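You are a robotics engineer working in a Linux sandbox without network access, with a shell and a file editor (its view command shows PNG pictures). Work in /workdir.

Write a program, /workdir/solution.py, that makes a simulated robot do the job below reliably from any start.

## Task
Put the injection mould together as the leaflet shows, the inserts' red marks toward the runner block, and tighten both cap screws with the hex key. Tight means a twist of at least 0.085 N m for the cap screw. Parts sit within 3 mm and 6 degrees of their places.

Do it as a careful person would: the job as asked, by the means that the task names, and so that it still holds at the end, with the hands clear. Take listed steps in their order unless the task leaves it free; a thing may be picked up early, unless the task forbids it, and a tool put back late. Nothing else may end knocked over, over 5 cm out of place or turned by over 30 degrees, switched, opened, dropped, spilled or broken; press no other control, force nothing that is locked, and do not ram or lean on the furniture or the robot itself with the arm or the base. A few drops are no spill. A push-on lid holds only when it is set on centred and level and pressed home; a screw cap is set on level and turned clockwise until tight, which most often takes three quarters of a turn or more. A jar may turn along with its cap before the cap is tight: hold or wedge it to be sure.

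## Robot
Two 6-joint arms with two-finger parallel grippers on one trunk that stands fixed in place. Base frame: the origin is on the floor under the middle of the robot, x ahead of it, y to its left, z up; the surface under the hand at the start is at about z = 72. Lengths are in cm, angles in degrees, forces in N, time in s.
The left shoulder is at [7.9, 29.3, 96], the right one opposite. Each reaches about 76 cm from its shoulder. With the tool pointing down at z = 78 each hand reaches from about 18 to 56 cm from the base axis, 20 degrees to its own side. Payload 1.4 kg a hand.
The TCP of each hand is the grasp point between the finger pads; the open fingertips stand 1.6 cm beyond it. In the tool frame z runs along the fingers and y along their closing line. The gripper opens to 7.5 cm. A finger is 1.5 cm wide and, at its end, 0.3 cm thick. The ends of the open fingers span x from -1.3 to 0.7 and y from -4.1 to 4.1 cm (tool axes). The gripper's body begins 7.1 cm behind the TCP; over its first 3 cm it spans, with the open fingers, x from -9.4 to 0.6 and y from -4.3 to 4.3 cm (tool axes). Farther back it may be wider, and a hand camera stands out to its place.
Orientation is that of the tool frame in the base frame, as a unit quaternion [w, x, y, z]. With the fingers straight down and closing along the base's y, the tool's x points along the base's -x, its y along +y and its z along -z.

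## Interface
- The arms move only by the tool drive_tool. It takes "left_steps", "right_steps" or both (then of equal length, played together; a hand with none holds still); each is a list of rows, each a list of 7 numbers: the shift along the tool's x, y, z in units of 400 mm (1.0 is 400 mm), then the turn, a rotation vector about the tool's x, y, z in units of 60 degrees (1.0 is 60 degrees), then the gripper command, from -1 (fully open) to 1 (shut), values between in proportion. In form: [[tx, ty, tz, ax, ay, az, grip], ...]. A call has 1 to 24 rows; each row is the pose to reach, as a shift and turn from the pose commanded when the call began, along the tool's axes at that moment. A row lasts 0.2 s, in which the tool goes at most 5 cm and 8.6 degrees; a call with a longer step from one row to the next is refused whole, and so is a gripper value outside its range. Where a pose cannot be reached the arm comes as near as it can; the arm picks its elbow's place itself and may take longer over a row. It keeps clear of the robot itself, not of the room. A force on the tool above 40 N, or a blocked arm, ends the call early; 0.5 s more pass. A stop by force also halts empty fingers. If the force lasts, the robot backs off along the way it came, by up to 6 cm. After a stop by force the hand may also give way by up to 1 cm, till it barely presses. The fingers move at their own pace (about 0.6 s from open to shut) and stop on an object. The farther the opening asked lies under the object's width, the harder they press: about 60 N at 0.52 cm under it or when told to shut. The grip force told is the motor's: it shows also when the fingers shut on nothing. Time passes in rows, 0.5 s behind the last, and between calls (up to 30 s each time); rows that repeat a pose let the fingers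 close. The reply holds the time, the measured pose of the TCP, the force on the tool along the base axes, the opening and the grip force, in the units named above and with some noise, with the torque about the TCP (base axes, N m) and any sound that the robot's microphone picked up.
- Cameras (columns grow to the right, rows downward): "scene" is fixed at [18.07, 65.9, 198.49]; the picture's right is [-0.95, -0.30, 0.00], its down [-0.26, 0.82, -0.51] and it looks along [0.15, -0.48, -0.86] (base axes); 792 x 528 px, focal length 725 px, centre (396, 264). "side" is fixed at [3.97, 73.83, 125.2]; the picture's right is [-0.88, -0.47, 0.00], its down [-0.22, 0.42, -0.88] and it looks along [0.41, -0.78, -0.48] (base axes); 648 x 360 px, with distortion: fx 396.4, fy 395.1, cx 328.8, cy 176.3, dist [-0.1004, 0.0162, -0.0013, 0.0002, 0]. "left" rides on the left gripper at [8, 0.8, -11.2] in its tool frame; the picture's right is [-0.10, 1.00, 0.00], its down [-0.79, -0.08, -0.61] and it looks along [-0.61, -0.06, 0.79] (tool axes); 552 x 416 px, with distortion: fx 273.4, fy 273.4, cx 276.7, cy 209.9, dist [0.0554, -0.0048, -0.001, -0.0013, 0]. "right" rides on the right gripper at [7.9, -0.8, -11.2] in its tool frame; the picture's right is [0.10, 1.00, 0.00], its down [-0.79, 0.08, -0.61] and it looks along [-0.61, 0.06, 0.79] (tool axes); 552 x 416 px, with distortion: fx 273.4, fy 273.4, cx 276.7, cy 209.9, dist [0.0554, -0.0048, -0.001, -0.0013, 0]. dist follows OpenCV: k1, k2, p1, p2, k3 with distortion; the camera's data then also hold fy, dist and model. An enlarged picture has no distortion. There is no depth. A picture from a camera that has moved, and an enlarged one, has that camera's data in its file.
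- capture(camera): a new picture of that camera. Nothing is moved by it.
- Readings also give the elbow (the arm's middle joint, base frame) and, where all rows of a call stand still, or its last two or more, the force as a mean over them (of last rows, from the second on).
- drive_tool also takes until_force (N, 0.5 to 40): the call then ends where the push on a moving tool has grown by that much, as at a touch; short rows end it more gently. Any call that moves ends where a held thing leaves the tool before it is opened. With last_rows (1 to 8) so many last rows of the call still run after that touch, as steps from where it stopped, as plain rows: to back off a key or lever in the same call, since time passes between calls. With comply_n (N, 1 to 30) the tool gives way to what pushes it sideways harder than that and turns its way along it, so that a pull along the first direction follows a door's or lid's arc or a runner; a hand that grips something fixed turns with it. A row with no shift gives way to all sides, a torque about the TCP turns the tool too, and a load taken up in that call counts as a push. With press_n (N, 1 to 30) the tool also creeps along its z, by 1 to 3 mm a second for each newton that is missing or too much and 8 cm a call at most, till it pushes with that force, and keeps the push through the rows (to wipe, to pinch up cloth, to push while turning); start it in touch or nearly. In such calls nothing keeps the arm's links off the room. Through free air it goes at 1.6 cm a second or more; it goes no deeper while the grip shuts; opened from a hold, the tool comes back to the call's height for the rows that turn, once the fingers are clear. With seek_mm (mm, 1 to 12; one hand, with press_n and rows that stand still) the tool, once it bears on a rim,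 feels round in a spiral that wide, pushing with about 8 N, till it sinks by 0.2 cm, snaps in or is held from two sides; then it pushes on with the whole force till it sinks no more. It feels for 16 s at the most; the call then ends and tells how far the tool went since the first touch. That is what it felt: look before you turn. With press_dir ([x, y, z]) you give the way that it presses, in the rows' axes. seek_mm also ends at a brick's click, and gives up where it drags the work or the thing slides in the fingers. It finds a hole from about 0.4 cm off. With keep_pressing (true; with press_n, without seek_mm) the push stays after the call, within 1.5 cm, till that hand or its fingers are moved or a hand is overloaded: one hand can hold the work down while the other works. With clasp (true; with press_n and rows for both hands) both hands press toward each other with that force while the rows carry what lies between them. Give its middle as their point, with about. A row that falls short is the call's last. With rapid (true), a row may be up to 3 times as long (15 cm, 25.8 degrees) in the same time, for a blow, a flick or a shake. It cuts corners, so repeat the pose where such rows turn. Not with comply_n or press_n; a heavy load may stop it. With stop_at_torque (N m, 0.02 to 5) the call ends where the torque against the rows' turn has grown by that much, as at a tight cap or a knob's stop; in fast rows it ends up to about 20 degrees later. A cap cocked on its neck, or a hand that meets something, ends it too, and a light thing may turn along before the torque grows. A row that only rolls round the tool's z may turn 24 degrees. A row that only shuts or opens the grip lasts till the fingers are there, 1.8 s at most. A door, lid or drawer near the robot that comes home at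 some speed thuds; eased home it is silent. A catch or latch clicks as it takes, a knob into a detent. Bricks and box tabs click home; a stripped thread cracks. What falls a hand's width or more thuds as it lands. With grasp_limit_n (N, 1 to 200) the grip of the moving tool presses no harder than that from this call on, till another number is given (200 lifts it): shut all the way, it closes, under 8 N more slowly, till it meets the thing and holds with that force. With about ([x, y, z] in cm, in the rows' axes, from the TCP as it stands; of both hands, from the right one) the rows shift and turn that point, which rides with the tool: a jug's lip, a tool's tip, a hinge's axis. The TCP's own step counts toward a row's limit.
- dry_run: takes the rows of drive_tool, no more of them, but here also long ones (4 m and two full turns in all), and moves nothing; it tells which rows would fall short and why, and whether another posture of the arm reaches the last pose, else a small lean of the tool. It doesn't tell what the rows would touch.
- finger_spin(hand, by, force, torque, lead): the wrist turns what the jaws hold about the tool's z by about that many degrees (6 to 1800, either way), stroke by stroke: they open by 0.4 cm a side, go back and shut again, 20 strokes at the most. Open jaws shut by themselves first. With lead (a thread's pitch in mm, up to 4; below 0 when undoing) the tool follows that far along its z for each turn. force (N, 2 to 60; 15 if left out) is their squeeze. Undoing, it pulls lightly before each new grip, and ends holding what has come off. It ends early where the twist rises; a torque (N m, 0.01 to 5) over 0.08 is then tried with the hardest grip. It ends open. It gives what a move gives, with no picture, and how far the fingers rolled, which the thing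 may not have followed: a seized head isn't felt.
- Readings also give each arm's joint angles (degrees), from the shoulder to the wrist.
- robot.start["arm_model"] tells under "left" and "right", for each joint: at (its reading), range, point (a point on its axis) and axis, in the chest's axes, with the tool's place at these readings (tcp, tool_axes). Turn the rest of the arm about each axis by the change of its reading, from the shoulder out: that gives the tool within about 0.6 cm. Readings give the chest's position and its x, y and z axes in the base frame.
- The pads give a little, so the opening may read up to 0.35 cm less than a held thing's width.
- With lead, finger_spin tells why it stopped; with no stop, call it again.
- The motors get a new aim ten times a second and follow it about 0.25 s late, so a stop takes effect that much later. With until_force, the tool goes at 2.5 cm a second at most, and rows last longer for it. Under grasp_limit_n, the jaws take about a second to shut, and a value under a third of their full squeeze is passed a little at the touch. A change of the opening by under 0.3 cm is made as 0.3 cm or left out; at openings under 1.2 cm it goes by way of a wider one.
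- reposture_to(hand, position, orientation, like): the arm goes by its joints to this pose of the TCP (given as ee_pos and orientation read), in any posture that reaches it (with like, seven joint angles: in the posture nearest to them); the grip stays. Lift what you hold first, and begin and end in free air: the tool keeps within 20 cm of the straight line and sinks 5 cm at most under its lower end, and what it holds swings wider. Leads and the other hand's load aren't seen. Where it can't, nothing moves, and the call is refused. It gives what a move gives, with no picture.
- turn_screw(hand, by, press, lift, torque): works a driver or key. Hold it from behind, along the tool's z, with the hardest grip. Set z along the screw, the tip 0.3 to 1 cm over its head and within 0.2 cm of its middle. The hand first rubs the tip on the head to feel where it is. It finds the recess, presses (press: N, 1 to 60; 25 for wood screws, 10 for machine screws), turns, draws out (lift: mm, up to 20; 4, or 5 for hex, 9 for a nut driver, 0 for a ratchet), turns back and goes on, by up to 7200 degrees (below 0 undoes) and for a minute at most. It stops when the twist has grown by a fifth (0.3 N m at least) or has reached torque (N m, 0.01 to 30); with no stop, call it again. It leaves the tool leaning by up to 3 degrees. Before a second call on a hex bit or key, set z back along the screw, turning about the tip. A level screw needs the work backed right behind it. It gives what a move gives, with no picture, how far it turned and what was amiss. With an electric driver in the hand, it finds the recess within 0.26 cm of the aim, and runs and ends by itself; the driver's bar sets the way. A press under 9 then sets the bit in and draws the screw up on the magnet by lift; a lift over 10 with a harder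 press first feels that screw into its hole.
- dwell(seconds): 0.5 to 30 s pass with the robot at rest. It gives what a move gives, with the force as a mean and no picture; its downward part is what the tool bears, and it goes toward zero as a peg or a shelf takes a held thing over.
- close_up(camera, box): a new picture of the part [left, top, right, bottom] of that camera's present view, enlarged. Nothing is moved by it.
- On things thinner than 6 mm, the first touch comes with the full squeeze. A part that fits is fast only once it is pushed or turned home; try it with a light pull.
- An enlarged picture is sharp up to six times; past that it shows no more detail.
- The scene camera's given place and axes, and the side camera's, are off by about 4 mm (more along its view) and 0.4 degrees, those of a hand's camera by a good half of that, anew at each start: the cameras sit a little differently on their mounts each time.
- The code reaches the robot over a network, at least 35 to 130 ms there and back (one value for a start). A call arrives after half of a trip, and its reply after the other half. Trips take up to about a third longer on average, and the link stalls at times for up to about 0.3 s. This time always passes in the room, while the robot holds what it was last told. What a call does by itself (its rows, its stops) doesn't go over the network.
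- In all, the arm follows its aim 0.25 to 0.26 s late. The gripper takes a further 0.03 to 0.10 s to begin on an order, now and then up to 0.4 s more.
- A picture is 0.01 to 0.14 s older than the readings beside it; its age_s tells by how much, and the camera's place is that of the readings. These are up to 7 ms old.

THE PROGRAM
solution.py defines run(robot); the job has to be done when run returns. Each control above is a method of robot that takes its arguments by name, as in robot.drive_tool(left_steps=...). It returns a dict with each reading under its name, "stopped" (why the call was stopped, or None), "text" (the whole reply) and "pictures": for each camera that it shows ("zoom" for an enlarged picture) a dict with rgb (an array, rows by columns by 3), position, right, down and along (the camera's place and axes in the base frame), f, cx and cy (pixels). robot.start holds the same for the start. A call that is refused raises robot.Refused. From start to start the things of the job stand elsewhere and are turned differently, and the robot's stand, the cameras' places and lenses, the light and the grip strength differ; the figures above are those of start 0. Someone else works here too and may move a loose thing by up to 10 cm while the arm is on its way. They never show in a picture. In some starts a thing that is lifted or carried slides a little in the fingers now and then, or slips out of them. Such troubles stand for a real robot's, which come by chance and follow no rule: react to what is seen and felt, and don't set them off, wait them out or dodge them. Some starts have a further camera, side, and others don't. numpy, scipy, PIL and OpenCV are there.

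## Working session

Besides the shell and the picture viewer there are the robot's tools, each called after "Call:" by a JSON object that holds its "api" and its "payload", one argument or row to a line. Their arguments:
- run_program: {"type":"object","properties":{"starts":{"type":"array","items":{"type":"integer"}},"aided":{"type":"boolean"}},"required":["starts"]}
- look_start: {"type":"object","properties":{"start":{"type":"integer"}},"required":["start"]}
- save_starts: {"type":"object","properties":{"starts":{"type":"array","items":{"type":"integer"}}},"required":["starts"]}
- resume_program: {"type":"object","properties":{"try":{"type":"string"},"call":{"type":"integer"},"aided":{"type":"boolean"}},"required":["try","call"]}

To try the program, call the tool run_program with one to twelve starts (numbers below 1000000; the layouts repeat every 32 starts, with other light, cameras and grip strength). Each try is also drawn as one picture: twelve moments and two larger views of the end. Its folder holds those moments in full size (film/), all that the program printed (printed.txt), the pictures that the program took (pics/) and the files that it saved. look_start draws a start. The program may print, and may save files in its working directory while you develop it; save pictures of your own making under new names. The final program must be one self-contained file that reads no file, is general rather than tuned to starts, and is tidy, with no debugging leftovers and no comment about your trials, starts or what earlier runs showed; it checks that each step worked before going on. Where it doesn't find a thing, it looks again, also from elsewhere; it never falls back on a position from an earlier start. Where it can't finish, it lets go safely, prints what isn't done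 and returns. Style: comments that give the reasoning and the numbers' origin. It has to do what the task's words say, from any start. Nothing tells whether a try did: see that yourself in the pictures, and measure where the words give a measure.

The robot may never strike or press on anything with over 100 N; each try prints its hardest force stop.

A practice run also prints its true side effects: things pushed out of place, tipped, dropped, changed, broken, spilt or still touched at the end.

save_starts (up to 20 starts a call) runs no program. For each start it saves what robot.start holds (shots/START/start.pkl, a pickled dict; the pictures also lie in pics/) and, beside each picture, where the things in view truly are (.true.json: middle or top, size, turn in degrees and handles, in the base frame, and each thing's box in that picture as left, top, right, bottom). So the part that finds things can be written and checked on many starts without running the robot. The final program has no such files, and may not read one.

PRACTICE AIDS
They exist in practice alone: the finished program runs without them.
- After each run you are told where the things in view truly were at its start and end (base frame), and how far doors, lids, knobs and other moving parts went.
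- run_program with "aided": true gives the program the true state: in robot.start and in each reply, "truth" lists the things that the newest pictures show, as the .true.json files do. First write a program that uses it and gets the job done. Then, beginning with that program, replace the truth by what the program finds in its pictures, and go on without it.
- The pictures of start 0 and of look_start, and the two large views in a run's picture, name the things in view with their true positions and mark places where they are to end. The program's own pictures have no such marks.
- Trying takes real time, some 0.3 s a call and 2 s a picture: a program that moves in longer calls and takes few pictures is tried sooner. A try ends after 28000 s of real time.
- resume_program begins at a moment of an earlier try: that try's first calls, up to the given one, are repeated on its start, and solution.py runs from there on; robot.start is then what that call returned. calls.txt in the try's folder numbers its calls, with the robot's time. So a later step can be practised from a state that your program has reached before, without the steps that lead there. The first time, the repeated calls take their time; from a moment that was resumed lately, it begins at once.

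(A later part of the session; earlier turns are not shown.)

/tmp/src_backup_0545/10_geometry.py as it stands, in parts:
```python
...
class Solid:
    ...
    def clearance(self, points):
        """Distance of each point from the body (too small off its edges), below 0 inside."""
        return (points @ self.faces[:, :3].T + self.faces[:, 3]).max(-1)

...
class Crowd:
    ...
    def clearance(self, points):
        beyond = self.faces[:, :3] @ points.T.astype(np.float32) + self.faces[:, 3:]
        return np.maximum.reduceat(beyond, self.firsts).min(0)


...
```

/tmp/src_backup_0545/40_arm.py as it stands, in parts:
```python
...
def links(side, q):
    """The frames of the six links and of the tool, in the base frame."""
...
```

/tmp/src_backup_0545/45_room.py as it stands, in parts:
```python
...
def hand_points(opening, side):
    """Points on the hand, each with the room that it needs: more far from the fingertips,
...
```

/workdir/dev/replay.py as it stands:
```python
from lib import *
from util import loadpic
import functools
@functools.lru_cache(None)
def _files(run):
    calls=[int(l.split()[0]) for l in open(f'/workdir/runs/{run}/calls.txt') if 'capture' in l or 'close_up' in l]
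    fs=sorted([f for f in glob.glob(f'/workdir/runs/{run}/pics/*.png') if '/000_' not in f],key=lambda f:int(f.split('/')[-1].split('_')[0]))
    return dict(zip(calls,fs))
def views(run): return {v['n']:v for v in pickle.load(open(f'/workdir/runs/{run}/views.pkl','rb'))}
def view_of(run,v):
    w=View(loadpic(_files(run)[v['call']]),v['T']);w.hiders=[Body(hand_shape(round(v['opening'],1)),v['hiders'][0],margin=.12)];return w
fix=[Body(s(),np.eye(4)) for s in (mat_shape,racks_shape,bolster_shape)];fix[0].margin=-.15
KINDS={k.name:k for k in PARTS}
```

View /tmp/a.png

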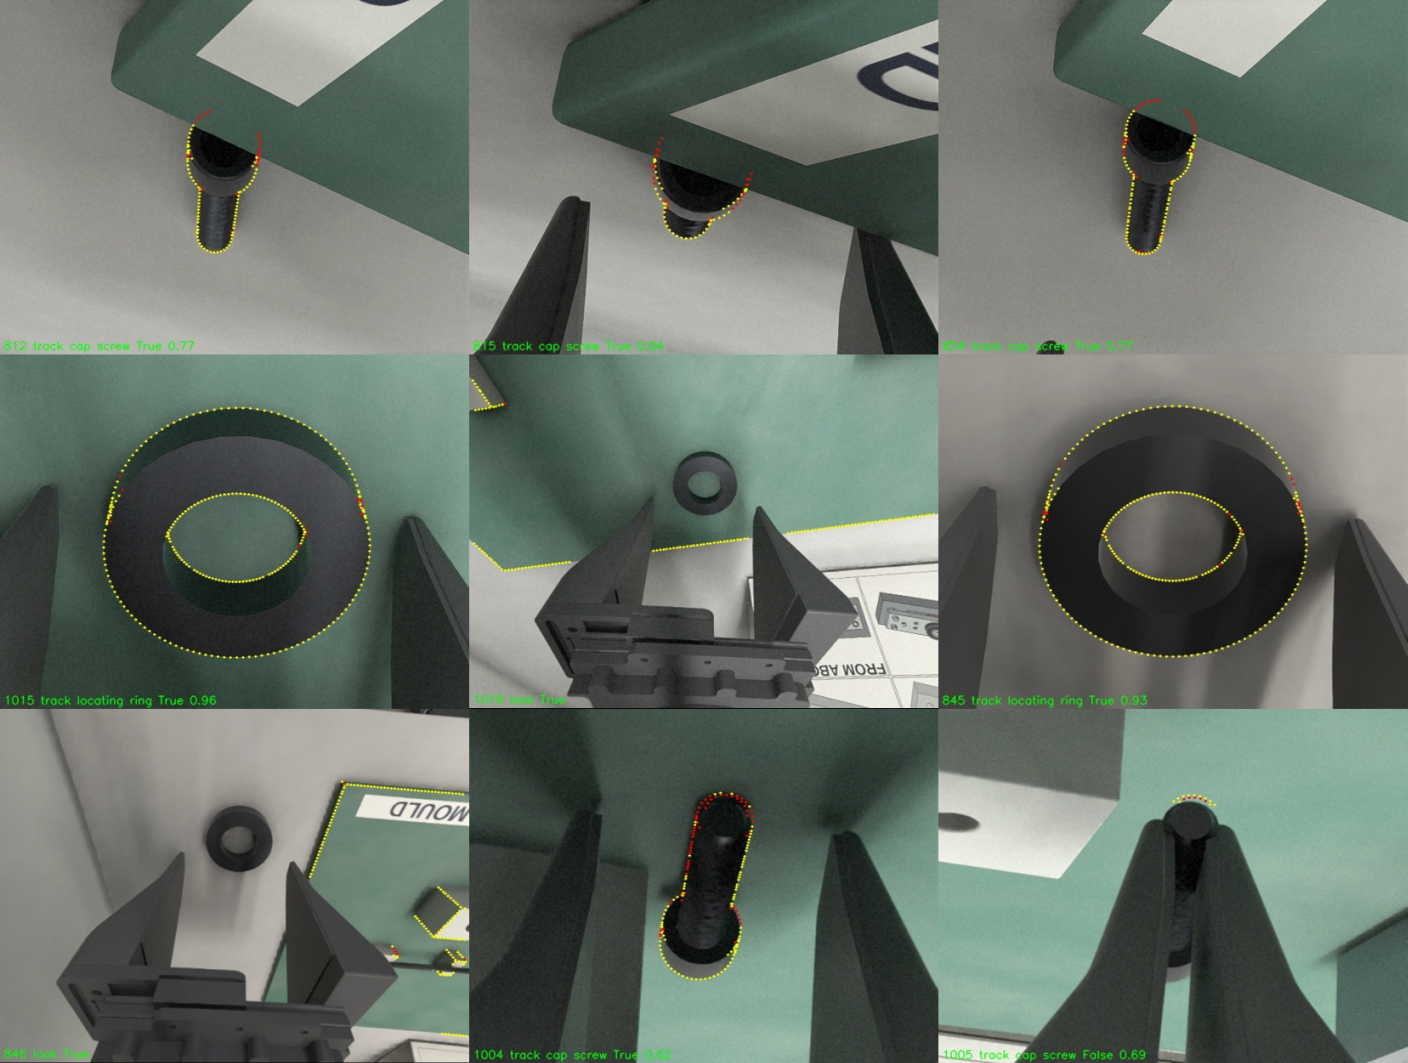

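```bash
cd /workdir; ./p - <<'E'
from replay import *
import rec
for s in (0,1,4,5,6,8,10,11,12,18,26,27):
    run=f'041_start{s}'
    print(s,[round(pickle.load(open(f'runs/{run}/cp_{k}.pkl','rb'))['arms'][1]['held_width'],2) for k in (2,3,13,14,17,18,19)],[round(pickle.load(open(f'runs/{run}/cp_{k}.pkl','rb'))['arms'][0]['held_width'],2) for k in (18,)])
# trunk clearance of follows
def trunk_room(side,q,opening=2.8):
    fr=links(side,q);T=fr[-1];hand=hand_points(opening,side)
    balls=np.r_[np.c_[at(T,hand[:,:3]),hand[:,3]],np.array([[*at(fr[l],p),r+.5] for l,p,r in ARM_BALLS])]
    out=[]
    for k,s in enumerate(TRUNK):
        d=s.clearance(balls[:,:3])-balls[:,3];i=d.argmin();out.append((round(d[i],1),k,int(i-len(hand)),balls[i,:3].round(1)))
    return min(out,key=lambda o:o[0])
for s in (0,1,4,5,6,8,10,11,12,18,26,27):
    M=pickle.load(open(f'runs/041_start{s}/moves.pkl','rb'))
    for name,held,q,path,q1,_,ff in M:
        side=1 if name=='left' else -1
        r=trunk_room(side,path[-1]+ff)
        if r[0]<2.6: print(s,name,held,len(path),r,'q',path[-1].round(0),'err',(q1-path[-1]).round(1))
E
```

```text
0 [2.18, 4.18, 5.59, 0.84, 2.46, 4.49, 0.46] [1.05]
1 [2.18, 4.19, 5.59, 0.85, 2.41, 4.69, 0.45] [1.05]
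4 [2.18, 4.18, 5.58, 0.85, 2.4, 4.66, 0.48] [1.05]
5 [2.18, 4.18, 5.59, 0.84, 2.4, 4.7, 0.46] [1.06]
6 [2.18, 4.18, 5.6, 0.84, 2.46, 4.64, 0.48] [0.84]
8 [2.17, 4.18, 5.59, 0.84, 2.39, 4.71, 0.49] [0.84]
10 [2.18, 4.18, 5.6, 0.84, 2.46, 4.66, 0.48] [0.84]
11 [4.19, 4.19, 5.59, 0.84, 2.4, 4.69, 0.46] [0.85]
12 [2.18, 4.18, 5.59, 0.86, 2.42, 4.59, 0.48] [0.85]
18 [2.2, 4.18, 5.58, 0.86, 2.41, 4.64, 0.47] [1.08]
26 [2.18, 4.18, 5.59, 0.84, 2.46, 4.4, 0.47] [0.85]
27 [2.17, 4.19, 5.59, 0.85, 2.4, 4.67, 0.46] [0.85]
0 right None 27 (np.float64(2.1), 3, 0, array([ 19.5, -17.4, 105.5])) q [  43.   58.   59.   55.    9. -113.] err [-0.  -0.3  0.1  0.1 -0.1  0.4]
0 right None 4 (np.float64(2.5), 3, 0, array([ 20. , -17.4, 104.9])) q [  42.   60.   60.   51.   10. -113.] err [-0.  -0.4  0.5 -0.5  0.2  0.4]
0 right brass sprue pin 5 (np.float64(1.7), 3, 0, array([ 19.2, -18.1, 106.7])) q [  43.   58.   59.   54.    9. -113.] err [ 0.  -0.   0.4 -0.3 -0.  -0.1]
0 right None 5 (np.float64(0.3), 0, -2, array([16.9,  3. , 88.2])) q [ 59.  55.  76.  56.   7. -39.] err [ 0.1 -0.5  0.1 -0.3 -0.1 -0. ]
0 right None 3 (np.float64(-1.1), 0, -2, array([16.7,  3.4, 86.8])) q [ 59.  57.  76.  54.   7. -39.] err [ 0.1 -0.2  0.2  0.1 -0.1  0. ]
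0 left guide pillar 10 (np.float64(2.1), 2, 0, array([ 19.6,  18. , 106. ])) q [-41.  57.  55.  68.   2. 101.] err [ 0.1  0.3 -0.8  0.7 -0.4 -0.2]
0 left guide pillar 3 (np.float64(2.5), 2, 0, array([ 20. ,  18. , 105.5])) q [-41.  58.  55.  67.   1. 101.] err [-0.1  0.  -0.2 -0.   0.   0.2]
0 left None 5 (np.float64(1.8), 2, 0, array([ 19.3,  18.6, 107. ])) q [-41.  57.  56.  67.   2. 102.] err [-0.  -0.3  0.5 -0.5 -0.  -0.1]
0 right None 4 (np.float64(0.5), 0, -26, array([ 17.6, -40.6,  86.1])) q [ -18.   21.  140.   37.  -19. -103.] err [ 0.1 -0.3  0.5  0.2 -0.  -0.1]
0 right None 3 (np.float64(0.5), 0, -26, array([ 17.7, -40.6,  85.1])) q [ -18.   23.  140.   33.  -19. -103.] err [-0.  -0.7  0.6  0.5 -0.   0.1]
0 right None 2 (np.float64(1.8), 0, -26, array([ 19. , -41.5,  84.6])) q [ -19.   23.  140.   32.  -18. -101.] err [ 0.1 -0.6  0.2  1.6 -0.5 -0. ]
0 right None 5 (np.float64(2.4), 0, -21, array([ 19.5, -38.7,  88.8])) q [ -19.   15.  139.   43.  -18. -101.] err [-0.   0.1 -0.1 -0.3 -0.  -0. ]
0 right None 4 (np.float64(2.1), 0, -26, array([ 19.3, -40. ,  87.2])) q [ -12.   25.  135.   43.  -24. -109.] err [ 0.1 -0.2 -0.2 -0.2 -0.  -0. ]
0 right None 3 (np.float64(2.1), 0, -26, array([ 19.2, -39.7,  85.8])) q [ -12.   28.  135.   40.  -24. -109.] err [-0.1 -0.7  0.7  0.6 -0.2 -0.2]
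0 right None 3 (np.float64(2.4), 3, 0, array([ 16.5, -42.9, 108.2])) q [-51.  49.  93.  37.  -3.  57.] err [ 0.  -0.4  0.2 -0.6 -0.  -0. ]
0 right None 1 (np.float64(2.4), 3, 0, array([ 16.4, -42.9, 108.1])) q [-52.  49.  93.  37.  -3.  57.] err [ 0.1 -0.5  0.4 -0.3 -0.  -0.1]
0 right None 18 (np.float64(1.9), 3, 0, array([ 18.1, -42.4, 107.2])) q [-46.  53.  81.  54. -14.  57.] err [-0.1 -0.4 -0.1  0.2  0.1 -0.1]
0 right None 4 (np.float64(2.3), 3, 0, array([ 18.5, -42.8, 106.4])) q [-46.  55.  81.  51. -15.  58.] err [-0.1 -0.2  0.8 -0.   0.   0.2]
0 right None 2 (np.float64(2.5), 3, 0, array([ 18.7, -43. , 105.9])) q [-46.  57.  81.  50. -15.  58.] err [ 0.  -0.3  0.4 -0.3 -0.2  0.1]
0 right locating ring 5 (np.float64(2.3), 3, 0, array([ 17.6, -41.8, 108.3])) q [-46.  52.  81.  54. -15.  58.] err [-0.1  0.1  0.1 -0.2  0.   0. ]
0 right None 4 (np.float64(1.7), 3, 0, array([ 18.8, -41.2, 107.7])) q [-42.  51.  97.  44.  31. -35.] err [-0.1 -0.  -0.3  0.1  0.4  0. ]
0 right None 3 (np.float64(1.5), 3, 0, array([ 19. , -41.4, 107.2])) q [-42.  52.  97.  42.  31. -35.] err [ 0.  -0.3  0.5  0.1 -0.1  0.1]
0 right hex key 3 (np.float64(1.9), 3, 5, array([ 18.7, -24.7, 105.3])) q [ 23.   4. 162. -47. -18.  -6.] err [ 0.1 -0.   0.1 -0.3 -0.4 -0.3]
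0 right hex key 6 (np.float64(1.6), 3, 0, array([ 18.7, -41.4, 107.6])) q [-41.  51.  98.  41.  30. -35.] err [ 0.  -0.1 -0.3  0.2  0.2 -0.1]
0 right None 29 (np.float64(2.4), 3, 0, array([ 18.2, -41. , 108.4])) q [-42.  48.  96.  48.  30. -34.] err [ 0.  -0.   0.1  0.3 -0.3  0.5]
0 right None 4 (np.float64(1.5), 3, 0, array([ 19. , -41.1, 107.5])) q [-41.  51.  96.  45.  31. -34.] err [ 0.  -0.3 -0.2  0.2  0.3 -0.2]
0 right None 3 (np.float64(1.5), 3, 0, array([ 19. , -41.7, 107. ])) q [-41.  53.  96.  43.  31. -34.] err [ 0.1 -0.5 -0.  -0.3  0.2 -0.2]
0 right None 2 (np.float64(1.4), 3, 0, array([ 18.9, -41.7, 107.1])) q [-42.  53.  97.  42.  30. -34.] err [-0.  -0.3  0.9 -0.6 -0.1 -0.1]
0 right None 1 (np.float64(1.7), 3, 0, array([ 19.2, -41.5, 107. ])) q [-42.  53.  96.  43.  31. -34.] err [-0.1 -0.6  0.2 -0.5  0.3 -0.1]
0 right None 2 (np.float64(1.7), 3, 0, array([ 19.2, -41.5, 107. ])) q [-42.  53.  97.  43.  30. -34.] err [-0.  -0.2  0.8 -0.5 -0.1 -0.1]
0 right None 1 (np.float64(1.7), 3, 0, array([ 19.2, -41.5, 107. ])) q [-41.  53.  96.  43.  30. -34.] err [ 0.  -0.3  0.  -0.1 -0.  -0.2]
0 right None 1 (np.float64(1.7), 3, 0, array([ 19.2, -41.4, 107. ])) q [-41.  53.  96.  43.  31. -34.] err [-0.2 -0.2  0.2  0.2 -0.1 -0. ]
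0 right hex key 5 (np.float64(1.5), 3, 0, array([ 19. , -41.2, 107.5])) q [-41.  51.  98.  42.  30. -35.] err [ 0.1 -0.3  0.2 -0.4  0.3  0. ]
1 right None 30 (np.float64(2.5), 3, 0, array([ 20. , -17.8, 105.3])) q [ 41.  60.  55.  67.   1. 107.] err [ 0.  -0.9  0.3  0.1  0.2 -0.6]
1 right brass sprue pin 5 (np.float64(2.3), 3, 0, array([ 19.8, -18.3, 106.1])) q [ 41.  60.  53.  68.   1. 106.] err [-0.1  0.2  0.  -0.2 -0.  -0. ]
1 right None 3 (np.float64(2.3), 0, -2, array([ 20.8, -25.5,  87.5])) q [ 38.  15. 140.  16.  -8.  19.] err [ 0.   0.3  0.2 -0.   0.  -0.1]
1 right None 4 (np.float64(1.9), 0, -2, array([ 20.4, -25.4,  85.5])) q [ 38.  20. 142.  10.  -8.  19.] err [-0.   0.3  0.4 -0.1  0.1  0. ]
1 right None 2 (np.float64(2.2), 0, -2, array([ 20.7, -25.2,  86.1])) q [ 38.  20. 142.  10.  -8.  19.] err [-0.2  0.1  0.4 -0.2  0.1  0.1]
1 right None 3 (np.float64(2.4), 3, 0, array([ 19.8, -21.2, 108.4])) q [32. 48. 89. 46.  1. -5.] err [-0.   0.2 -0.1  0.4 -0.  -0.1]
1 left core pin 6 (np.float64(2.2), 2, 0, array([ 17.2,  17.3, 107.8])) q [-48.  50.  83.  45.  -0.   0.] err [ 0.2 -0.4  0.6 -0.2 -0.1 -0.1]
1 left guide pillar 21 (np.float64(1.9), 2, 0, array([ 19.4,  18.4, 106.7])) q [-41.  58.  58.  73.  -6.  22.] err [ 0.2  0.5 -0.4  0.5 -0.2  0.9]
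1 left None 5 (np.float64(2.1), 2, 0, array([ 19.6,  18.7, 106.7])) q [-40.  58.  59.  73.  -5.  22.] err [-0.1  0.7 -1.5  1.1  0.1  0. ]
1 right None 27 (np.float64(2.4), 3, 0, array([ 18.4, -17.1, 106.5])) q [46. 56. 60. 67.  2. -3.] err [-0.1 -1.2  0.7  0.   0.2 -0.3]
1 right guide pillar 5 (np.float64(1.7), 3, 0, array([ 18.1, -17.8, 107.5])) q [46. 55. 60. 67.  2. -3.] err [-0.1  0.1  0.5 -0.4  0.   0. ]
1 right None 20 (np.float64(2.2), 3, 0, array([ 18.2, -17.3, 106.8])) q [46. 54. 62. 66.  1. -3.] err [-0.2 -0.9  0.9  0.6  0.4 -0.1]
1 right None 3 (np.float64(2.5), 3, 0, array([ 18.4, -17. , 106.4])) q [46. 55. 63. 64.  1. -3.] err [-0.1  0.   0.2 -0.2  0.1 -0.1]
1 right guide pillar 5 (np.float64(1.7), 3, 0, array([ 18. , -18. , 107.7])) q [46. 55. 62. 66.  2. -3.] err [-0.1  0.1  0.2 -0.3  0.   0. ]
1 right None 42 (np.float64(1.9), 0, -2, array([20.4, 14.3, 78.8])) q [ 65.  57.  69.  60. -44. -99.] err [-0.1  0.1 -0.3  0.5  0.4 -0.1]
1 right None 1 (np.float64(2.3), 0, -2, array([19.4, 13.5, 75.8])) q [  65.   61.   70.   56.  -44. -100.] err [-0.2 -0.2  0.4 -0.5 -0.2  0.1]
1 right None 4 (np.float64(2.3), 3, 0, array([ 18.2, -41.1, 108.3])) q [-42.  48.  81.  53.  -0. -36.] err [-0.1 -0.1 -0.1  0.2  0.1  0.1]
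1 right None 3 (np.float64(1.9), 3, 0, array([ 18.4, -41.4, 107.9])) q [-42.  50.  82.  51.  -0. -36.] err [ 0.1  0.7 -1.   0.7  0.1 -0. ]
1 right None 3 (np.float64(2.3), 3, 0, array([ 18.6, -19.3, 108.3])) q [40. 48. 92. 42.  1.  4.] err [-0.2 -0.3  0.7 -0.2 -0.   0.1]
4 right None 20 (np.float64(0.9), 0, -2, array([ 19.1, -20.7,  88.8])) q [ 47.  13. 138.  15. -13.   7.] err [ 0.   0.6  0.3 -0.3 -0.3  0.1]
4 right None 3 (np.float64(2.2), 0, -2, array([ 20.7, -20.3,  86.9])) q [ 46.  17. 138.  13. -11.   8.] err [ 0.1 -0.1 -0.1 -0.2 -0.2 -0. ]
4 right None 4 (np.float64(1.3), 0, -2, array([ 19.8, -21.4,  84.6])) q [ 46.  21. 139.   7. -11.   9.] err [ 0.1  0.2  0.1 -0.1 -0.  -0. ]
4 right runner block 5 (np.float64(2.1), 0, -2, array([ 20.6, -20.6,  89.6])) q [ 46.  14. 137.  16. -11.   9.] err [-0.  -0.1 -0.2  0.2 -0.   0.1]
4 left None 11 (np.float64(2.0), 0, -2, array([20.5, 26.7, 89.2])) q [ -7.  18. 132.  28.   1.   9.] err [-0.1 -0.   0.1 -0.1  0.3  0.5]
4 left None 4 (np.float64(1.9), 0, -2, array([20.4, 27.3, 87.2])) q [ -7.  22. 133.  23.   1.   9.] err [ 0.1  0.2  0.2 -0.2  0.1 -0. ]
4 left None 3 (np.float64(1.8), 0, -2, array([20.3, 27.1, 85.7])) q [ -7.  25. 134.  20.   1.   9.] err [-0.1  0.2  0.1  0.2 -0.3 -0.2]
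4 left cavity insert 14 (np.float64(2.3), 2, 0, array([ 18.9,  19.7, 108.3])) q [-38.  49.  77.  52.   1.   6.] err [ 0.  -0.4 -0.   0.3 -0.3 -0.1]
4 left cavity insert 6 (np.float64(2.0), 2, 0, array([ 19.5,  19.1, 107.2])) q [-38.  53.  78.  47.   1.   6.] err [ 0.  -0.1  0.5 -0.6 -0.1  0.2]
4 right None 19 (np.float64(1.9), 3, 0, array([ 19.4, -17.6, 105.9])) q [ 42.  58.  61.  61.   0. -69.] err [-0.  -0.7 -0.1 -0.5  1.2  0.4]
4 right None 5 (np.float64(2.2), 3, 0, array([ 19.7, -17.4, 105.1])) q [ 42.  60.  62.  58.   0. -69.] err [ 0.1 -0.4  0.9 -0.6 -0.  -0.1]
4 right cavity insert 5 (np.float64(1.5), 3, 0, array([ 19. , -18.4, 107.1])) q [ 42.  58.  60.  61.   0. -69.] err [-0.1 -0.1  0.6 -0.3  0.1  0. ]
4 left cavity insert 13 (np.float64(2.4), 2, 0, array([ 19.9,  18.8, 106.5])) q [-38.  56.  65.  58.   1.  66.] err [ 0.  -0.2 -0.2  0.5  0.7 -0.1]
4 left None 5 (np.float64(2.2), 2, 0, array([ 19.7,  19.4, 107.3])) q [-38.  56.  65.  58.   0.  67.] err [-0.  -0.2  0.5 -0.2  0.  -0.1]
4 right cavity insert 5 (np.float64(2.2), 3, 0, array([ 19.7, -19. , 106.9])) q [39. 59. 59. 62.  0. -6.] err [-0.1 -0.4  1.  -0.5  0.1  0. ]
4 right None 4 (np.float64(1.8), 3, 0, array([ 18.3, -18.4, 107.8])) q [44. 50. 80. 50.  0. -4.] err [-0.  -0.5  0.4 -0.6 -0.1  0.1]
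4 right None 3 (np.float64(1.6), 3, 0, array([ 18.3, -17.9, 107.4])) q [44. 52. 81. 48.  0. -4.] err [ 0.  -0.1  0.6 -0.5 -0.  -0. ]
4 left core pin 5 (np.float64(2.2), 2, 0, array([ 17.3,  17.3, 107.7])) q [-48.  51.  82.  46.   1.   1.] err [-0.   0.   0.  -0.1 -0.  -0.2]
4 right None 20 (np.float64(2.1), 3, 0, array([ 17.5, -18. , 108.1])) q [46. 49. 71. 59. -0.  2.] err [ 0.1 -0.8  0.2 -0.4  0.9  0. ]
4 right None 3 (np.float64(1.6), 3, 0, array([ 18.1, -17.9, 107.6])) q [45. 51. 71. 58. -0.  1.] err [ 0.1 -0.1  0.3 -0.2 -0.1  0.1]
4 right None 4 (np.float64(2.1), 3, 0, array([ 18.1, -17.4, 107. ])) q [46. 53. 73. 55.  0.  1.] err [-0.  -0.2  0.4 -0.2 -0.1  0. ]
4 left guide pillar 14 (np.float64(2.3), 2, 0, array([ 18.2,  17.2, 106.7])) q [-46.  54.  61.  32.   0.  -1.] err [-0.   0.2 -0.3 -0.1  0.2  0.3]
4 left guide pillar 2 (np.float64(2.5), 2, 0, array([ 18.4,  17. , 106.3])) q [-46.  56.  62.  31.   1.  -1.] err [-0.1  0.1  0.2 -0.5  0.  -0.1]
4 left None 5 (np.float64(1.7), 2, 0, array([ 18. ,  17.8, 107.5])) q [-46.  55.  61.  32.   1.  -1.] err [-0.  -0.1  0.6 -0.1  0.  -0.1]
4 right None 20 (np.float64(2.0), 3, 0, array([ 17.7, -18. , 108. ])) q [45. 50. 70. 60.  0.  2.] err [ 0.  -1.3  1.  -0.8  1.1  0.1]
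4 right None 3 (np.float64(1.8), 3, 0, array([ 18. , -17.7, 107.4])) q [45. 51. 70. 59. -0.  2.] err [ 0.1 -0.3  0.5  0.   0.2  0.1]
4 right None 4 (np.float64(2.1), 3, 0, array([ 18.2, -17.4, 106.9])) q [45. 53. 72. 55.  0.  2.] err [-0.  -0.2  0.6 -0.2 -0.   0.2]
4 right cap screw 24 (np.float64(1.8), 3, 0, array([ 18. , -18.1, 107.8])) q [ 44.  50.  79.  55.   1. -10.] err [ 0.   0.1  0.1 -0.2  0.  -0.1]
4 right cap screw 5 (np.float64(2.0), 3, 0, array([ 18.5, -17.5, 106.7])) q [ 45.  54.  79.  51.   1. -10.] err [-0.1 -0.   0.2 -0.5  0.  -0.1]
4 right None 5 (np.float64(2.5), 3, 0, array([ 17.8, -18.7, 108.5])) q [ 44.  51.  78.  56.   1. -10.] err [-0.   0.  -0.   0.1  0.   0. ]
4 right None 23 (np.float64(2.0), 0, -2, array([20.5, -9.8, 81.3])) q [ 51.  22. 141. -25. -15. -14.] err [-0.   0.6  0.2 -0.5 -0.3 -0.1]
4 right None 4 (np.float64(2.1), 0, -2, array([ 20.6, -10.8,  77.6])) q [ 51.  28. 141. -33. -15. -14.] err [ 0.1  0.1  0.4 -0.4 -0.1  0.1]
4 right None 3 (np.float64(2.4), 0, -2, array([20.9, -9.1, 76.6])) q [ 51.  32. 141. -36. -15. -14.] err [ 0.1  0.1 -0.2 -0.4 -0.1  0. ]
4 right None 1 (np.float64(2.2), 0, -2, array([20.7, -9.9, 77.3])) q [ 52.  32. 142. -37. -15. -14.] err [ 0.   0.1  0.2 -0.7 -0.   0.1]
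4 right None 3 (np.float64(2.4), 0, -2, array([ 20.9, -39.8,  85.4])) q [-32.  31. 125.  24.  -2.  -5.] err [ 0.  -0.2  0.3 -0.1 -0.   0. ]
4 right None 20 (np.float64(2.5), 3, 0, array([ 20. , -43. , 104.2])) q [-42.  63.  66.  65.  31. -37.] err [-0.1 -0.1  0.2 -0.  -0.9  0.8]
4 right hex key 5 (np.float64(2.3), 3, 0, array([ 19.8, -42.3, 105.5])) q [-42.  62.  66.  65.  31. -37.] err [-0.1 -0.1 -0.   0.3  0.1 -0. ]
4 right hex key 26 (np.float64(2.5), 3, 0, array([ 20. , -42.9, 104.5])) q [-42.  63.  66.  65.  31. -37.] err [-0.  -0.5 -0.1 -0.1 -0.4  0.7]
4 right None 5 (np.float64(2.2), 3, 0, array([ 19.7, -42.2, 105.7])) q [-42.  62.  66.  65.  32. -37.] err [-0.  -0.  -0.1  0.4 -0.  -0. ]
4 right hex key 5 (np.float64(2.4), 3, 0, array([ 19.9, -42.3, 105.2])) q [-42.  63.  65.  66.  31. -37.] err [ 0.  -0.2 -0.2  0.3 -0.  -0. ]
4 right hex key 24 (np.float64(2.5), 3, 0, array([ 20. , -42.7, 104.7])) q [-42.  62.  68.  63.  31. -38.] err [-0.2 -0.4 -0.2 -0.1 -0.3  1. ]
4 right None 5 (np.float64(2.3), 3, 0, array([ 19.8, -42.2, 105.6])) q [-42.  62.  67.  64.  31. -37.] err [-0.   0.1 -0.3  0.4 -0.  -0. ]
4 right hex key 5 (np.float64(2.4), 3, 0, array([ 19.9, -42.3, 105.3])) q [-42.  63.  65.  66.  31. -37.] err [-0.  -0.  -0.4  0.5 -0.  -0. ]
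4 right hex key 31 (np.float64(2.4), 3, 0, array([ 19.9, -42.7, 104.8])) q [-42.  61.  68.  63.  31. -38.] err [-0.1 -0.5 -0.4  0.8 -0.3  0.1]
4 right None 5 (np.float64(2.2), 3, 0, array([ 19.7, -42.2, 105.6])) q [-42.  62.  66.  65.  31. -37.] err [-0.  -0.4 -0.2  0.1  0.1 -0. ]
5 right None 10 (np.float64(2.2), 3, 0, array([ 19.3, -20.1, 108.2])) q [ 36.  49.  78.  52.   0. -41.] err [-0.   0.  -0.4  0.3  0.1  0.1]
5 right None 4 (np.float64(2.1), 3, 0, array([ 19.6, -19.7, 107.6])) q [ 36.  51.  79.  48.   0. -41.] err [-0.1 -0.2  0.3 -0.1  0.2 -0.3]
5 right None 3 (np.float64(2.4), 3, 0, array([ 19.9, -19.6, 107.2])) q [ 36.  52.  80.  46.   0. -41.] err [-0.1  0.2  0.2  0.1  0.   0. ]
5 right None 1 (np.float64(2.4), 3, 0, array([ 19.9, -19.5, 107.1])) q [ 36.  53.  79.  47.   0. -41.] err [-0.1 -0.  -0.2 -0.1  0.   0.1]
5 right None 1 (np.float64(2.2), 3, 0, array([ 19.2, -20. , 108.2])) q [ 37.  52.  80.  46.   0. -41.] err [-0.1  0.2 -0.3  0.2  0.   0.1]
5 left cavity insert 6 (np.float64(2.3), 2, 0, array([ 16.9,  17.7, 108.3])) q [-49.  49.  86.  33. -11. -37.] err [-0.1  0.2  0.1  0.1  0.1 -0.3]
< truncated lines 116-312 >
... -0.4  0.3  0.1 -0.1 -0.2]
18 right cap screw 6 (np.float64(1.7), 0, -2, array([20.2, 17.4, 83.9])) q [ 59.  58.  70.  44.  -6. -89.] err [-0.1 -0.   0.2 -0.1  0.1  0.1]
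18 right hex key 5 (np.float64(2.5), 3, 0, array([ 16.3, -42.6, 108.5])) q [-51.  51.  87.  52.  30. -30.] err [-0.   0.  -0.2  0.5  0.1 -0. ]
18 right hex key 32 (np.float64(2.4), 3, 6, array([ 19.6, -23.2, 104.3])) q [ 26.  -9. 158. -22. -41. -32.] err [-0.4  0.5  0.3  0.2  0.6 -0.1]
18 right hex key 32 (np.float64(2.5), 3, 0, array([ 16.6, -43. , 107.9])) q [-50.  50.  88.  51.  29. -31.] err [-0.4 -0.7  1.1 -0.3 -0.8  0.1]
18 right hex key 5 (np.float64(2.5), 3, 0, array([ 16.2, -42.7, 108.5])) q [-52.  51.  87.  52.  31. -30.] err [-0.1  0.   0.6 -0.4  0.1 -0. ]
18 right None 5 (np.float64(2.5), 3, 0, array([ 16.4, -42.6, 108.5])) q [-51.  51.  86.  52.  30. -30.] err [-0.1 -0.2  0.6 -0.4  0.1  0.1]
26 left brass sprue pin 6 (np.float64(1.5), 2, 0, array([ 18.3,  18.1, 107.5])) q [-45.  51.  80.  52.  -1.  -3.] err [-0.1  0.   0.2  0.2 -0.  -0. ]
26 right None 22 (np.float64(2.4), 3, 0, array([ 16.1, -17.1, 108.4])) q [51. 48. 76. 52.  1.  6.] err [ 0.1 -0.6  0.1 -0.1  0.2 -0.1]
26 right brass sprue pin 3 (np.float64(2.3), 3, 0, array([ 19.8, -20.7, 108.1])) q [34. 49. 78. 50.  0. 54.] err [ 0.  -0.1  0.3  0.2 -0.1 -0. ]
26 left runner block 16 (np.float64(2.3), 2, 0, array([ 17.9,  18.6, 108.3])) q [-43.  49.  79.  56.  -1.  10.] err [ 0.  -0.4  0.5 -0.2 -0.5 -0.2]
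26 left runner block 6 (np.float64(1.5), 2, 0, array([ 18.5,  18. , 107.2])) q [-43.  53.  79.  52.  -1.  10.] err [-0.   0.1 -0.   0.  -0.  -0.2]
26 left None 3 (np.float64(1.4), 0, -2, array([19.7, 14.7, 89.3])) q [-20.  22. 132.  26.  -7.  46.] err [ 0.   0.1  0.3 -0.1  0.1  0.2]
26 left None 4 (np.float64(1.1), 0, -2, array([19.6, 15.5, 87.1])) q [-20.  26. 133.  21.  -7.  46.] err [-0.1  0.3  0.2 -0.  -0.1 -0. ]
26 left None 1 (np.float64(2.4), 0, -2, array([20.9, 15.2, 88.4])) q [-20.  26. 132.  22.  -7.  46.] err [ 0.  -0.  -0.3 -0.2  0.1  0. ]
26 left None 2 (np.float64(1.4), 0, -2, array([19.9, 15.4, 87.9])) q [-20.  26. 134.  21.  -7.  46.] err [-0.1 -0.1  0.1 -0.1 -0.2  0.1]
26 left None 8 (np.float64(2.5), 2, 0, array([ 19.9,  21.5, 108.5])) q [-32.  47.  81.  55.  -1.  30.] err [-0.  -0.1  0.  -0.1  0.1 -0.2]
26 left None 1 (np.float64(2.5), 2, 0, array([ 19.8,  21.3, 108.5])) q [-32.  51.  83.  49.  -1.  30.] err [ 0.1  0.3 -0.3  0.2 -0.2  0.1]
26 left cavity insert 5 (np.float64(2.1), 2, 0, array([ 18.1,  18.6, 108.1])) q [-43.  49.  78.  57.  -1.  10.] err [-0.1 -0.   0.4 -0.1 -0.4  0.5]
26 left cavity insert 5 (np.float64(1.3), 2, 0, array([ 18.7,  18.3, 107.3])) q [-43.  53.  79.  52.  -1.  10.] err [-0.   0.2  0.2  0.1  0.   0.1]
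26 right None 22 (np.float64(2.5), 3, 0, array([ 16.2, -17. , 108.2])) q [51. 49. 77. 50.  1.  6.] err [ 0.  -0.4 -0.5  0.2  0.3  0.1]
26 right cavity insert 15 (np.float64(2.2), 3, 0, array([ 19.7, -19.7, 107.5])) q [37. 52. 69. 56.  1. 50.] err [ 0.   0.4 -0.3  0.3  0.4 -0.8]
26 right cavity insert 3 (np.float64(2.5), 3, 0, array([ 20. , -19.5, 107. ])) q [37. 54. 69. 54.  0. 50.] err [-0.   0.4  0.1  0.2  0.1  0.2]
26 right None 5 (np.float64(2.1), 3, 0, array([ 19.4, -20. , 108.1])) q [37. 53. 66. 59.  1. 51.] err [-0.   0.2  0.2 -0.4  0.1 -0. ]
26 right None 21 (np.float64(2.5), 3, 0, array([ 16.3, -17. , 108.2])) q [51. 49. 76. 51.  1.  6.] err [ 0.1 -0.7  0.2 -0.1  0.2  0.1]
26 left core pin 6 (np.float64(2.4), 2, 0, array([ 16.3,  17.1, 108.3])) q [-51.  48.  86.  34.   0.   3.] err [-0.   0.2 -0.4  0.5 -0.  -0.1]
26 left None 10 (np.float64(0.8), 0, -2, array([19.3, 29.4, 88.5])) q [ -4.  21. 134.  28.  -0.   0.] err [ 0.2  0.1  0.2  0.1 -0.3  0. ]
26 left None 5 (np.float64(2.3), 0, -2, array([20.8, 29.4, 86.3])) q [ -4.  28. 133.  25.  -0.   1.] err [-0.1 -0.1 -0.  -0.1 -0.1  0.2]
26 left None 2 (np.float64(0.3), 0, -2, array([18.8, 29.5, 84.9])) q [ -4.  28. 137.  18.  -0.   1.] err [-0.1  0.3 -0.2  2.1  0.1  0.3]
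26 left None 3 (np.float64(2.1), 0, -2, array([20.6, 29.9, 84.8])) q [ -4.  29. 135.  19.  -0.   1.] err [-0.  -0.1  0.4  2.1 -0.   0. ]
26 left None 3 (np.float64(2.1), 0, -2, array([20.6, 30.1, 84.7])) q [ -4.  29. 136.  19.  -0.   1.] err [-0.2 -0.   0.1  2.6 -0.   0.1]
26 left None 3 (np.float64(2.1), 0, -2, array([20.6, 30.1, 84.7])) q [ -4.  29. 136.  19.  -0.   1.] err [-0.  -0.2  0.1  2.8 -0.   0. ]
26 left None 2 (np.float64(1.2), 0, -2, array([19.7, 29.7, 85.2])) q [ -4.  29. 136.  18.  -0.   1.] err [-0.1 -0.2 -0.   2.8 -0.1 -0.1]
26 left None 2 (np.float64(2.0), 0, -2, array([20.5, 29.6, 84.7])) q [ -4.  29. 135.  19.  -0.   1.] err [-0.1 -0.3  0.2  2.6 -0.  -0.1]
26 left None 2 (np.float64(1.2), 0, -2, array([19.7, 29.7, 85.3])) q [ -4.  29. 136.  18.  -0.   1.] err [-0.1 -0.  -0.1  2.8 -0.  -0. ]
26 left None 2 (np.float64(1.1), 0, -2, array([19.6, 29.7, 85.3])) q [ -4.  28. 136.  18.  -0.   1.] err [-0.1 -0.3  0.3  2.1 -0.  -0. ]
26 left None 2 (np.float64(1.8), 0, -2, array([20.3, 29.6, 84.7])) q [ -4.  28. 136.  18.  -0.   1.] err [-0.  -0.1  0.2  2.1 -0.1 -0. ]
26 left None 2 (np.float64(1.8), 0, -2, array([20.3, 29.7, 84.8])) q [ -4.  28. 136.  18.  -0.   1.] err [-0.1 -0.   0.2  2.  -0.  -0. ]
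26 left None 2 (np.float64(1.9), 0, -2, array([20.4, 29.7, 84.8])) q [ -4.  28. 136.  19.  -0.   1.] err [-0.1 -0.   0.3  1.9 -0.  -0.1]
26 left None 2 (np.float64(2.4), 0, -2, array([20.9, 29.6, 85.4])) q [ -4.  28. 136.  18.  -0.   1.] err [-0.1  0.   0.2  1.9 -0.  -0. ]
26 left None 2 (np.float64(2.3), 0, -2, array([20.8, 29.6, 85.4])) q [ -4.  28. 136.  18.  -0.   1.] err [-0.2 -0.   0.   1.3 -0.  -0. ]
26 left core pin 5 (np.float64(2.1), 0, -2, array([19.8, 30.1, 90. ])) q [ -4.  21. 135.  28.  -0.   1.] err [-0.1 -0.1 -0.3 -0.2 -0.   0. ]
26 left core pin 6 (np.float64(2.2), 2, 0, array([ 17.5,  17.3, 107.5])) q [-48.  51.  86.  47.  -1. -45.] err [-0.   0.3 -0.2  0.3 -0.1  0.1]
26 right core pin 24 (np.float64(2.3), 3, 0, array([ 17.5, -18.2, 108.3])) q [ 45.  48.  90.  50. -36.  69.] err [ 0.1  0.  -0.   0.1  0.8 -0.5]
26 right core pin 2 (np.float64(1.9), 3, 0, array([ 17.9, -17.6, 107.4])) q [ 46.  51.  89.  50. -39.  68.] err [ 0.   0.3 -0.2 -0.5  0.1  0. ]
26 left core pin 2 (np.float64(1.9), 2, 0, array([ 17.9,  18.1, 107.9])) q [-45.  50.  76.  31.  13.  24.] err [ 0.1  0.3 -0.1  0.  -0.   0. ]
26 left guide pillar 30 (np.float64(2.1), 2, 0, array([ 19. ,  17.4, 106.1])) q [-44.  56.  56.  71.  -0. -94.] err [ 0.1  0.5 -0.5  0.4  0.1  0.5]
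26 left guide pillar 3 (np.float64(2.3), 2, 0, array([ 19.1,  17.2, 105.7])) q [-44.  58.  57.  69.  -0. -94.] err [ 0.1  0.6 -0.7  0.3 -0.2  0.2]
26 left None 5 (np.float64(1.4), 2, 0, array([ 18.6,  18.1, 107.2])) q [-44.  56.  58.  69.  -0. -94.] err [-0.   0.2 -0.1 -0.2 -0.  -0.1]
26 right mould plate 20 (np.float64(1.8), 3, 0, array([ 19.3, -19.4, 107.6])) q [ 38.  56.  60.  70. -12.  49.] err [ 0.1  0.5  0.2 -0.3  1.3 -0.2]
26 right None 5 (np.float64(2.2), 3, 0, array([ 19.7, -19.4, 107.2])) q [ 38.  56.  61.  69. -12.  49.] err [-0.   0.1  0.4 -0.4 -0.1 -0. ]
26 right None 3 (np.float64(2.3), 3, 0, array([ 18.2, -18.9, 108.3])) q [ 42.  48.  78.  51.   0. 101.] err [-0.1 -0.1  0.2 -0.2  0.1 -0. ]
26 right None 2 (np.float64(2.5), 3, 0, array([ 18.3, -19.3, 108.5])) q [ 42.  47.  76.  53.   0. 101.] err [ 0.1  0.3 -0.1 -0.1 -0.2 -0.1]
26 right None 2 (np.float64(2.3), 3, 0, array([ 18.2, -18.9, 108.3])) q [ 42.  48.  77.  51.   0. 101.] err [ 0.1  0.   0.   0.2 -0.  -0.1]
26 right None 3 (np.float64(2.4), 3, 0, array([ 18.1, -18.9, 108.4])) q [ 42.  48.  78.  51.   0. 101.] err [ 0.   0.2 -0.3  0.   0.   0.1]
26 right None 2 (np.float64(2.4), 3, 0, array([ 18.3, -19.2, 108.4])) q [ 42.  48.  78.  50.   0. 101.] err [ 0.1  0.2 -0.3  0.2 -0.2 -0.1]
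26 right None 2 (np.float64(2.4), 3, 0, array([ 18.1, -19. , 108.4])) q [ 42.  48.  79.  50.   0. 101.] err [ 0.  -0.   0.1 -0.1  0.1  0.1]
26 right None 2 (np.float64(2.5), 3, 0, array([ 18.3, -19.3, 108.5])) q [ 42.  47.  76.  53.   0. 101.] err [ 0.1  0.2 -0.1  0.1 -0.   0. ]
26 right None 2 (np.float64(2.3), 3, 0, array([ 18.4, -19.1, 108.3])) q [ 42.  48.  77.  51.   0. 101.] err [-0.   0.   0.1  0.   0.1  0.1]
26 right None 3 (np.float64(2.3), 3, 0, array([ 18.2, -18.9, 108.3])) q [ 42.  48.  78.  51.   0. 101.] err [-0.   0.1 -0.2  0.1 -0.2  0.1]
26 right None 2 (np.float64(2.3), 3, 0, array([ 18.4, -19.1, 108.3])) q [ 42.  48.  77.  51.   0. 101.] err [ 0.   0.   0.   0.2 -0.2  0. ]
26 right None 6 (np.float64(1.8), 3, 0, array([ 19.3, -18.4, 106.8])) q [42. 54. 67. 56.  0. 71.] err [ 0.2 -0.1  0.1  0.2 -0.4  0.7]
26 right None 4 (np.float64(2.3), 3, 0, array([ 18.4, -19.2, 108.3])) q [42. 52. 65. 60. -0. 71.] err [-0.   0.1  0.5 -0.4  0.   0.1]
26 right None 3 (np.float64(2.3), 3, 0, array([ 18.4, -19.2, 108.3])) q [ 42.  48.  77.  51.   0. 101.] err [ 0.1 -0.1  0.4 -0.3  0.   0.2]
26 right None 6 (np.float64(1.8), 3, 0, array([ 19.3, -18.5, 106.9])) q [41. 54. 67. 56.  0. 71.] err [ 0.1  0.3 -0.5  0.7  0.   0.8]
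26 right None 4 (np.float64(2.3), 3, 0, array([ 18.4, -19.1, 108.3])) q [42. 52. 64. 61.  0. 72.] err [ 0.   0.1  0.6 -0.6 -0.  -0. ]
26 right None 4 (np.float64(2.4), 0, -2, array([ 20.9, -29.7,  86.3])) q [  2.  23. 134.  21.   1.  -5.] err [-0.   0.3  0.3 -0.   0.   0.1]
26 right None 2 (np.float64(2.4), 0, -2, array([ 20.9, -28.7,  85. ])) q [  2.  26. 134.  17.   1.  -5.] err [-0.1  0.2  0.3  0.2 -0.  -0.2]
26 right locating ring 3 (np.float64(2.4), 3, 0, array([ 19.9, -21. , 108.2])) q [33. 49. 72. 57. -0. 40.] err [ 0.1  0.1 -0.   0.   0.  -0.2]
26 right None 23 (np.float64(2.5), 3, 0, array([ 19.6, -39.1, 108.5])) q [-33.  47.  96.  41.  35. -53.] err [-0.   0.2  0.2 -0.  -0.3  0.6]
26 right hex key 21 (np.float64(2.5), 3, 0, array([ 19.6, -39. , 108.5])) q [-33.  48.  96.  41.  35. -52.] err [ 0.  -0.1  0.1  0.  -0.3  0.7]
26 right None 21 (np.float64(2.3), 3, 0, array([ 19.8, -39. , 108.3])) q [-33.  48.  95.  41.  35. -53.] err [ 0.  -0.   0.6 -0.5 -0.5  0.5]
26 right None 1 (np.float64(2.5), 3, 0, array([ 20. , -39.1, 108. ])) q [-33.  53.  96.  36.  35. -53.] err [ 0.   0.4 -0.1  0.1  0.3  0.1]
27 right brass sprue pin 5 (np.float64(1.9), 3, 0, array([ 18.6, -17.6, 106.7])) q [45. 58. 57. 66.  1. 59.] err [-0.2 -0.   0.3 -0.2 -0.   0.1]
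27 left None 15 (np.float64(2.3), 0, -2, array([20.2, 11. , 90.2])) q [-21.   7. 144.  30.   0.  84.] err [-0.  -0.1  0.3  0.5 -0.  -0.3]
27 left None 5 (np.float64(1.8), 0, -2, array([20.3, 11.4, 88.4])) q [-20.  14. 145.  23.  -0.  84.] err [-0.2 -0.2  0.2  0.5  0.1 -0. ]
27 left None 3 (np.float64(2.2), 0, -2, array([20.7, 11.2, 86.9])) q [-20.  17. 145.  19.  -0.  84.] err [-0.1 -0.2  0.4  0.3 -0.1 -0.1]
27 right None 4 (np.float64(2.3), 3, 0, array([ 18.1, -18.8, 108.3])) q [ 42.  48.  85.  48.   0. -14.] err [-0.1 -0.2  0.3 -0.   0.1 -0.2]
27 right None 3 (np.float64(1.9), 3, 0, array([ 18.6, -18.8, 107.9])) q [ 42.  50.  86.  45.   1. -13.] err [ 0.1  0.   0.8 -0.3 -0.1  0.1]
27 right None 2 (np.float64(1.8), 3, 0, array([ 18.6, -18.8, 107.8])) q [ 42.  50.  85.  46.   1. -13.] err [-0.  -0.2  0.4 -0.3  0.1 -0.1]
27 right None 1 (np.float64(1.8), 3, 0, array([ 18.6, -18.8, 107.8])) q [ 42.  50.  85.  46.   1. -13.] err [ 0.1 -0.1 -0.1  0.   0.   0.2]
27 right None 4 (np.float64(0.7), 0, -2, array([ 19.2, -11.7,  88.1])) q [ 52.  34. 111.  36.   1.  -8.] err [-0.   0.1  0.1  0.1 -0.1  0.1]
27 right None 3 (np.float64(0.1), 0, -2, array([ 18.6, -11.3,  86.6])) q [ 52.  36. 111.  33.   1.  -8.] err [-0.   0.4 -0.2  0.2  0.2 -0.4]
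27 right None 1 (np.float64(1.1), 0, -2, array([ 19.6, -10.8,  88.8])) q [ 52.  36. 111.  34.   1.  -8.] err [ 0.1  0.4  0.   0.1  0.2 -0. ]
27 left core pin 28 (np.float64(2.3), 0, -2, array([20.8, 17.2, 85.9])) q [-43.  12. 141.  -3.  -2.  -1.] err [ 0.1  0.9 -0.1  0.4  0.3  0.2]
27 left core pin 5 (np.float64(1.6), 0, -2, array([20.1, 17.6, 81.5])) q [-43.  20. 143. -12.  -2.  -0.] err [-0.1  0.2  0.1  0.4  0.   0.1]
27 left None 5 (np.float64(2.3), 0, -2, array([20.8, 17.4, 86.2])) q [-44.  12. 141.  -2.  -2.  -0.] err [ 0.1 -0.1  0.3 -0.7 -0.   0. ]
27 left core pin 25 (np.float64(2.3), 0, -2, array([20.8, 17.1, 85.9])) q [-43.  12. 141.  -2.  -2.  -0.] err [-0.2  0.6  0.1  0.3  0.4  0.7]
27 left core pin 5 (np.float64(1.6), 0, -2, array([20.1, 17.5, 81.6])) q [-43.  19. 143. -12.  -2.  -0.] err [ 0.1 -0.3  0.6  0.2  0.   0.1]
27 left None 5 (np.float64(2.2), 0, -2, array([20.7, 17.6, 86.4])) q [-43.  12. 141.  -2.  -2.  -0.] err [-0.1  0.  -0.1 -0.2  0.1 -0. ]
27 right None 3 (np.float64(2.5), 3, 0, array([ 19.8, -17. , 104.6])) q [ 44.  61.  54.  62. -11. 106.] err [-0.   0.1  0.6 -0.1  0.2  0.2]
27 right guide pillar 5 (np.float64(1.8), 3, 0, array([ 19.3, -17.7, 106.1])) q [ 43.  60.  53.  63. -10. 106.] err [-0.  -0.2  0.8 -0.6 -0.  -0. ]
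27 right None 19 (np.float64(1.9), 3, 0, array([ 19.4, -19.1, 107.3])) q [39. 53. 67. 31.  4.  4.] err [ 0.2 -0.6 -0.  -0.2  0.1  0.1]
27 right None 3 (np.float64(2.4), 3, 0, array([ 19.9, -19.1, 106.8])) q [39. 54. 67. 30.  4.  4.] err [-0.   0.1  0.6 -0.4 -0.  -0.4]
27 right None 4 (np.float64(2.5), 3, 0, array([ 20. , -18.5, 106.1])) q [39. 56. 68. 26.  4.  4.] err [ 0.   0.  -0.1 -0.1  0.1  0.1]
27 right guide pillar 5 (np.float64(2.0), 3, 0, array([ 19.1, -19.7, 108. ])) q [39. 53. 66. 32.  4.  4.] err [ 0.   0.3  0.2 -0.3 -0.   0.1]
27 right None 24 (np.float64(1.5), 3, 0, array([ 19. , -41.8, 107. ])) q [-42.  54.  72.  37.  13.  35.] err [-0.4 -0.1 -0.   0.1  0.3  0.6]
27 right None 4 (np.float64(2.2), 3, 0, array([ 19.7, -41.9, 106.1])) q [-41.  56.  72.  34.  14.  36.] err [-0.1 -0.1 -0.   0.1  0.1  0.4]
27 right None 3 (np.float64(2.4), 3, 0, array([ 19.9, -42. , 105.6])) q [-41.  58.  72.  33.  14.  36.] err [-0.2 -0.2  0.3 -0.3  0.1 -0.2]
27 right cap screw 5 (np.float64(1.8), 3, 0, array([ 18.7, -41.1, 107.8])) q [-42.  54.  71.  38.  14.  36.] err [ 0.1 -0.1  0.8 -0.5  0.  -0. ]
27 right cap screw 31 (np.float64(1.0), 0, -2, array([19.5, 12.1, 87.1])) q [ 59.  48.  81.  51. -22. -90.] err [ 0.1 -0.2  0.1  0.2  0.2 -0.1]
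27 right cap screw 6 (np.float64(0.9), 0, -2, array([19.4, 12.2, 81.1])) q [ 59.  51.  84.  46. -22. -90.] err [ 0.   0.1 -0.   0.1  0.1 -0.3]
27 right None 5 (np.float64(1.7), 0, -2, array([20.2, 12.2, 87.8])) q [ 59.  48.  82.  51. -22. -91.] err [ 0.  -0.3  0.6 -0.5  0.   0. ]
27 right None 39 (np.float64(2.1), 3, 0, array([ 19.4, -17.4, 105.5])) q [ 44.  58.  69.  70.  45. 112.] err [-0.2  0.1  0.   0.6 -0.5  0.3]
27 right cap screw 5 (np.float64(1.7), 3, 0, array([ 18.8, -17.8, 106.7])) q [ 44.  58.  69.  70.  45. 111.] err [-0.1 -0.   0.1 -0.2  0.   0. ]
27 right None 3 (np.float64(0.9), 0, 8, array([ 20.6, -46.7,  90.9])) q [-48.  16. 153. -10.  34.  55.] err [ 0.1  0.7  0.2 -0.2  0.1 -0.3]
27 right None 2 (np.float64(1.5), 0, 8, array([ 22.1, -47.2,  90.1])) q [-47.  21. 152. -14.  33.  54.] err [-0.3 -0.  -0.3  0.4  0.1 -0. ]
```

```bash
cd /workdir; for s in 26 0 12 8; do echo "## $s"; grep -v certainty runs/041_start$s/log.txt | awk '/=== STEP 18/{f=1} /=== STEP 19/{f=0} f' | grep -B4 "^< take\|^> seat" | grep -E "track" | tail -2 | cut -c1-140; done
```

```text
## 26
  track #1272 locating ring True 0.98/180 [-0.04 -0.   -0.02 -0.15  0.04 -0.  ]
## 0
  track #867 locating ring True 0.96/228 [-0.02  0.01  0.01  0.11  0.05  0.01]
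## 12
  track #622 locating ring True 0.89/190 [-0.   -0.01 -0.01 -0.05  0.06 -0.  ]
## 8
  track #980 locating ring True 0.98/199 [ 0.02 -0.01 -0.   -0.39  0.15  0.  ]
```

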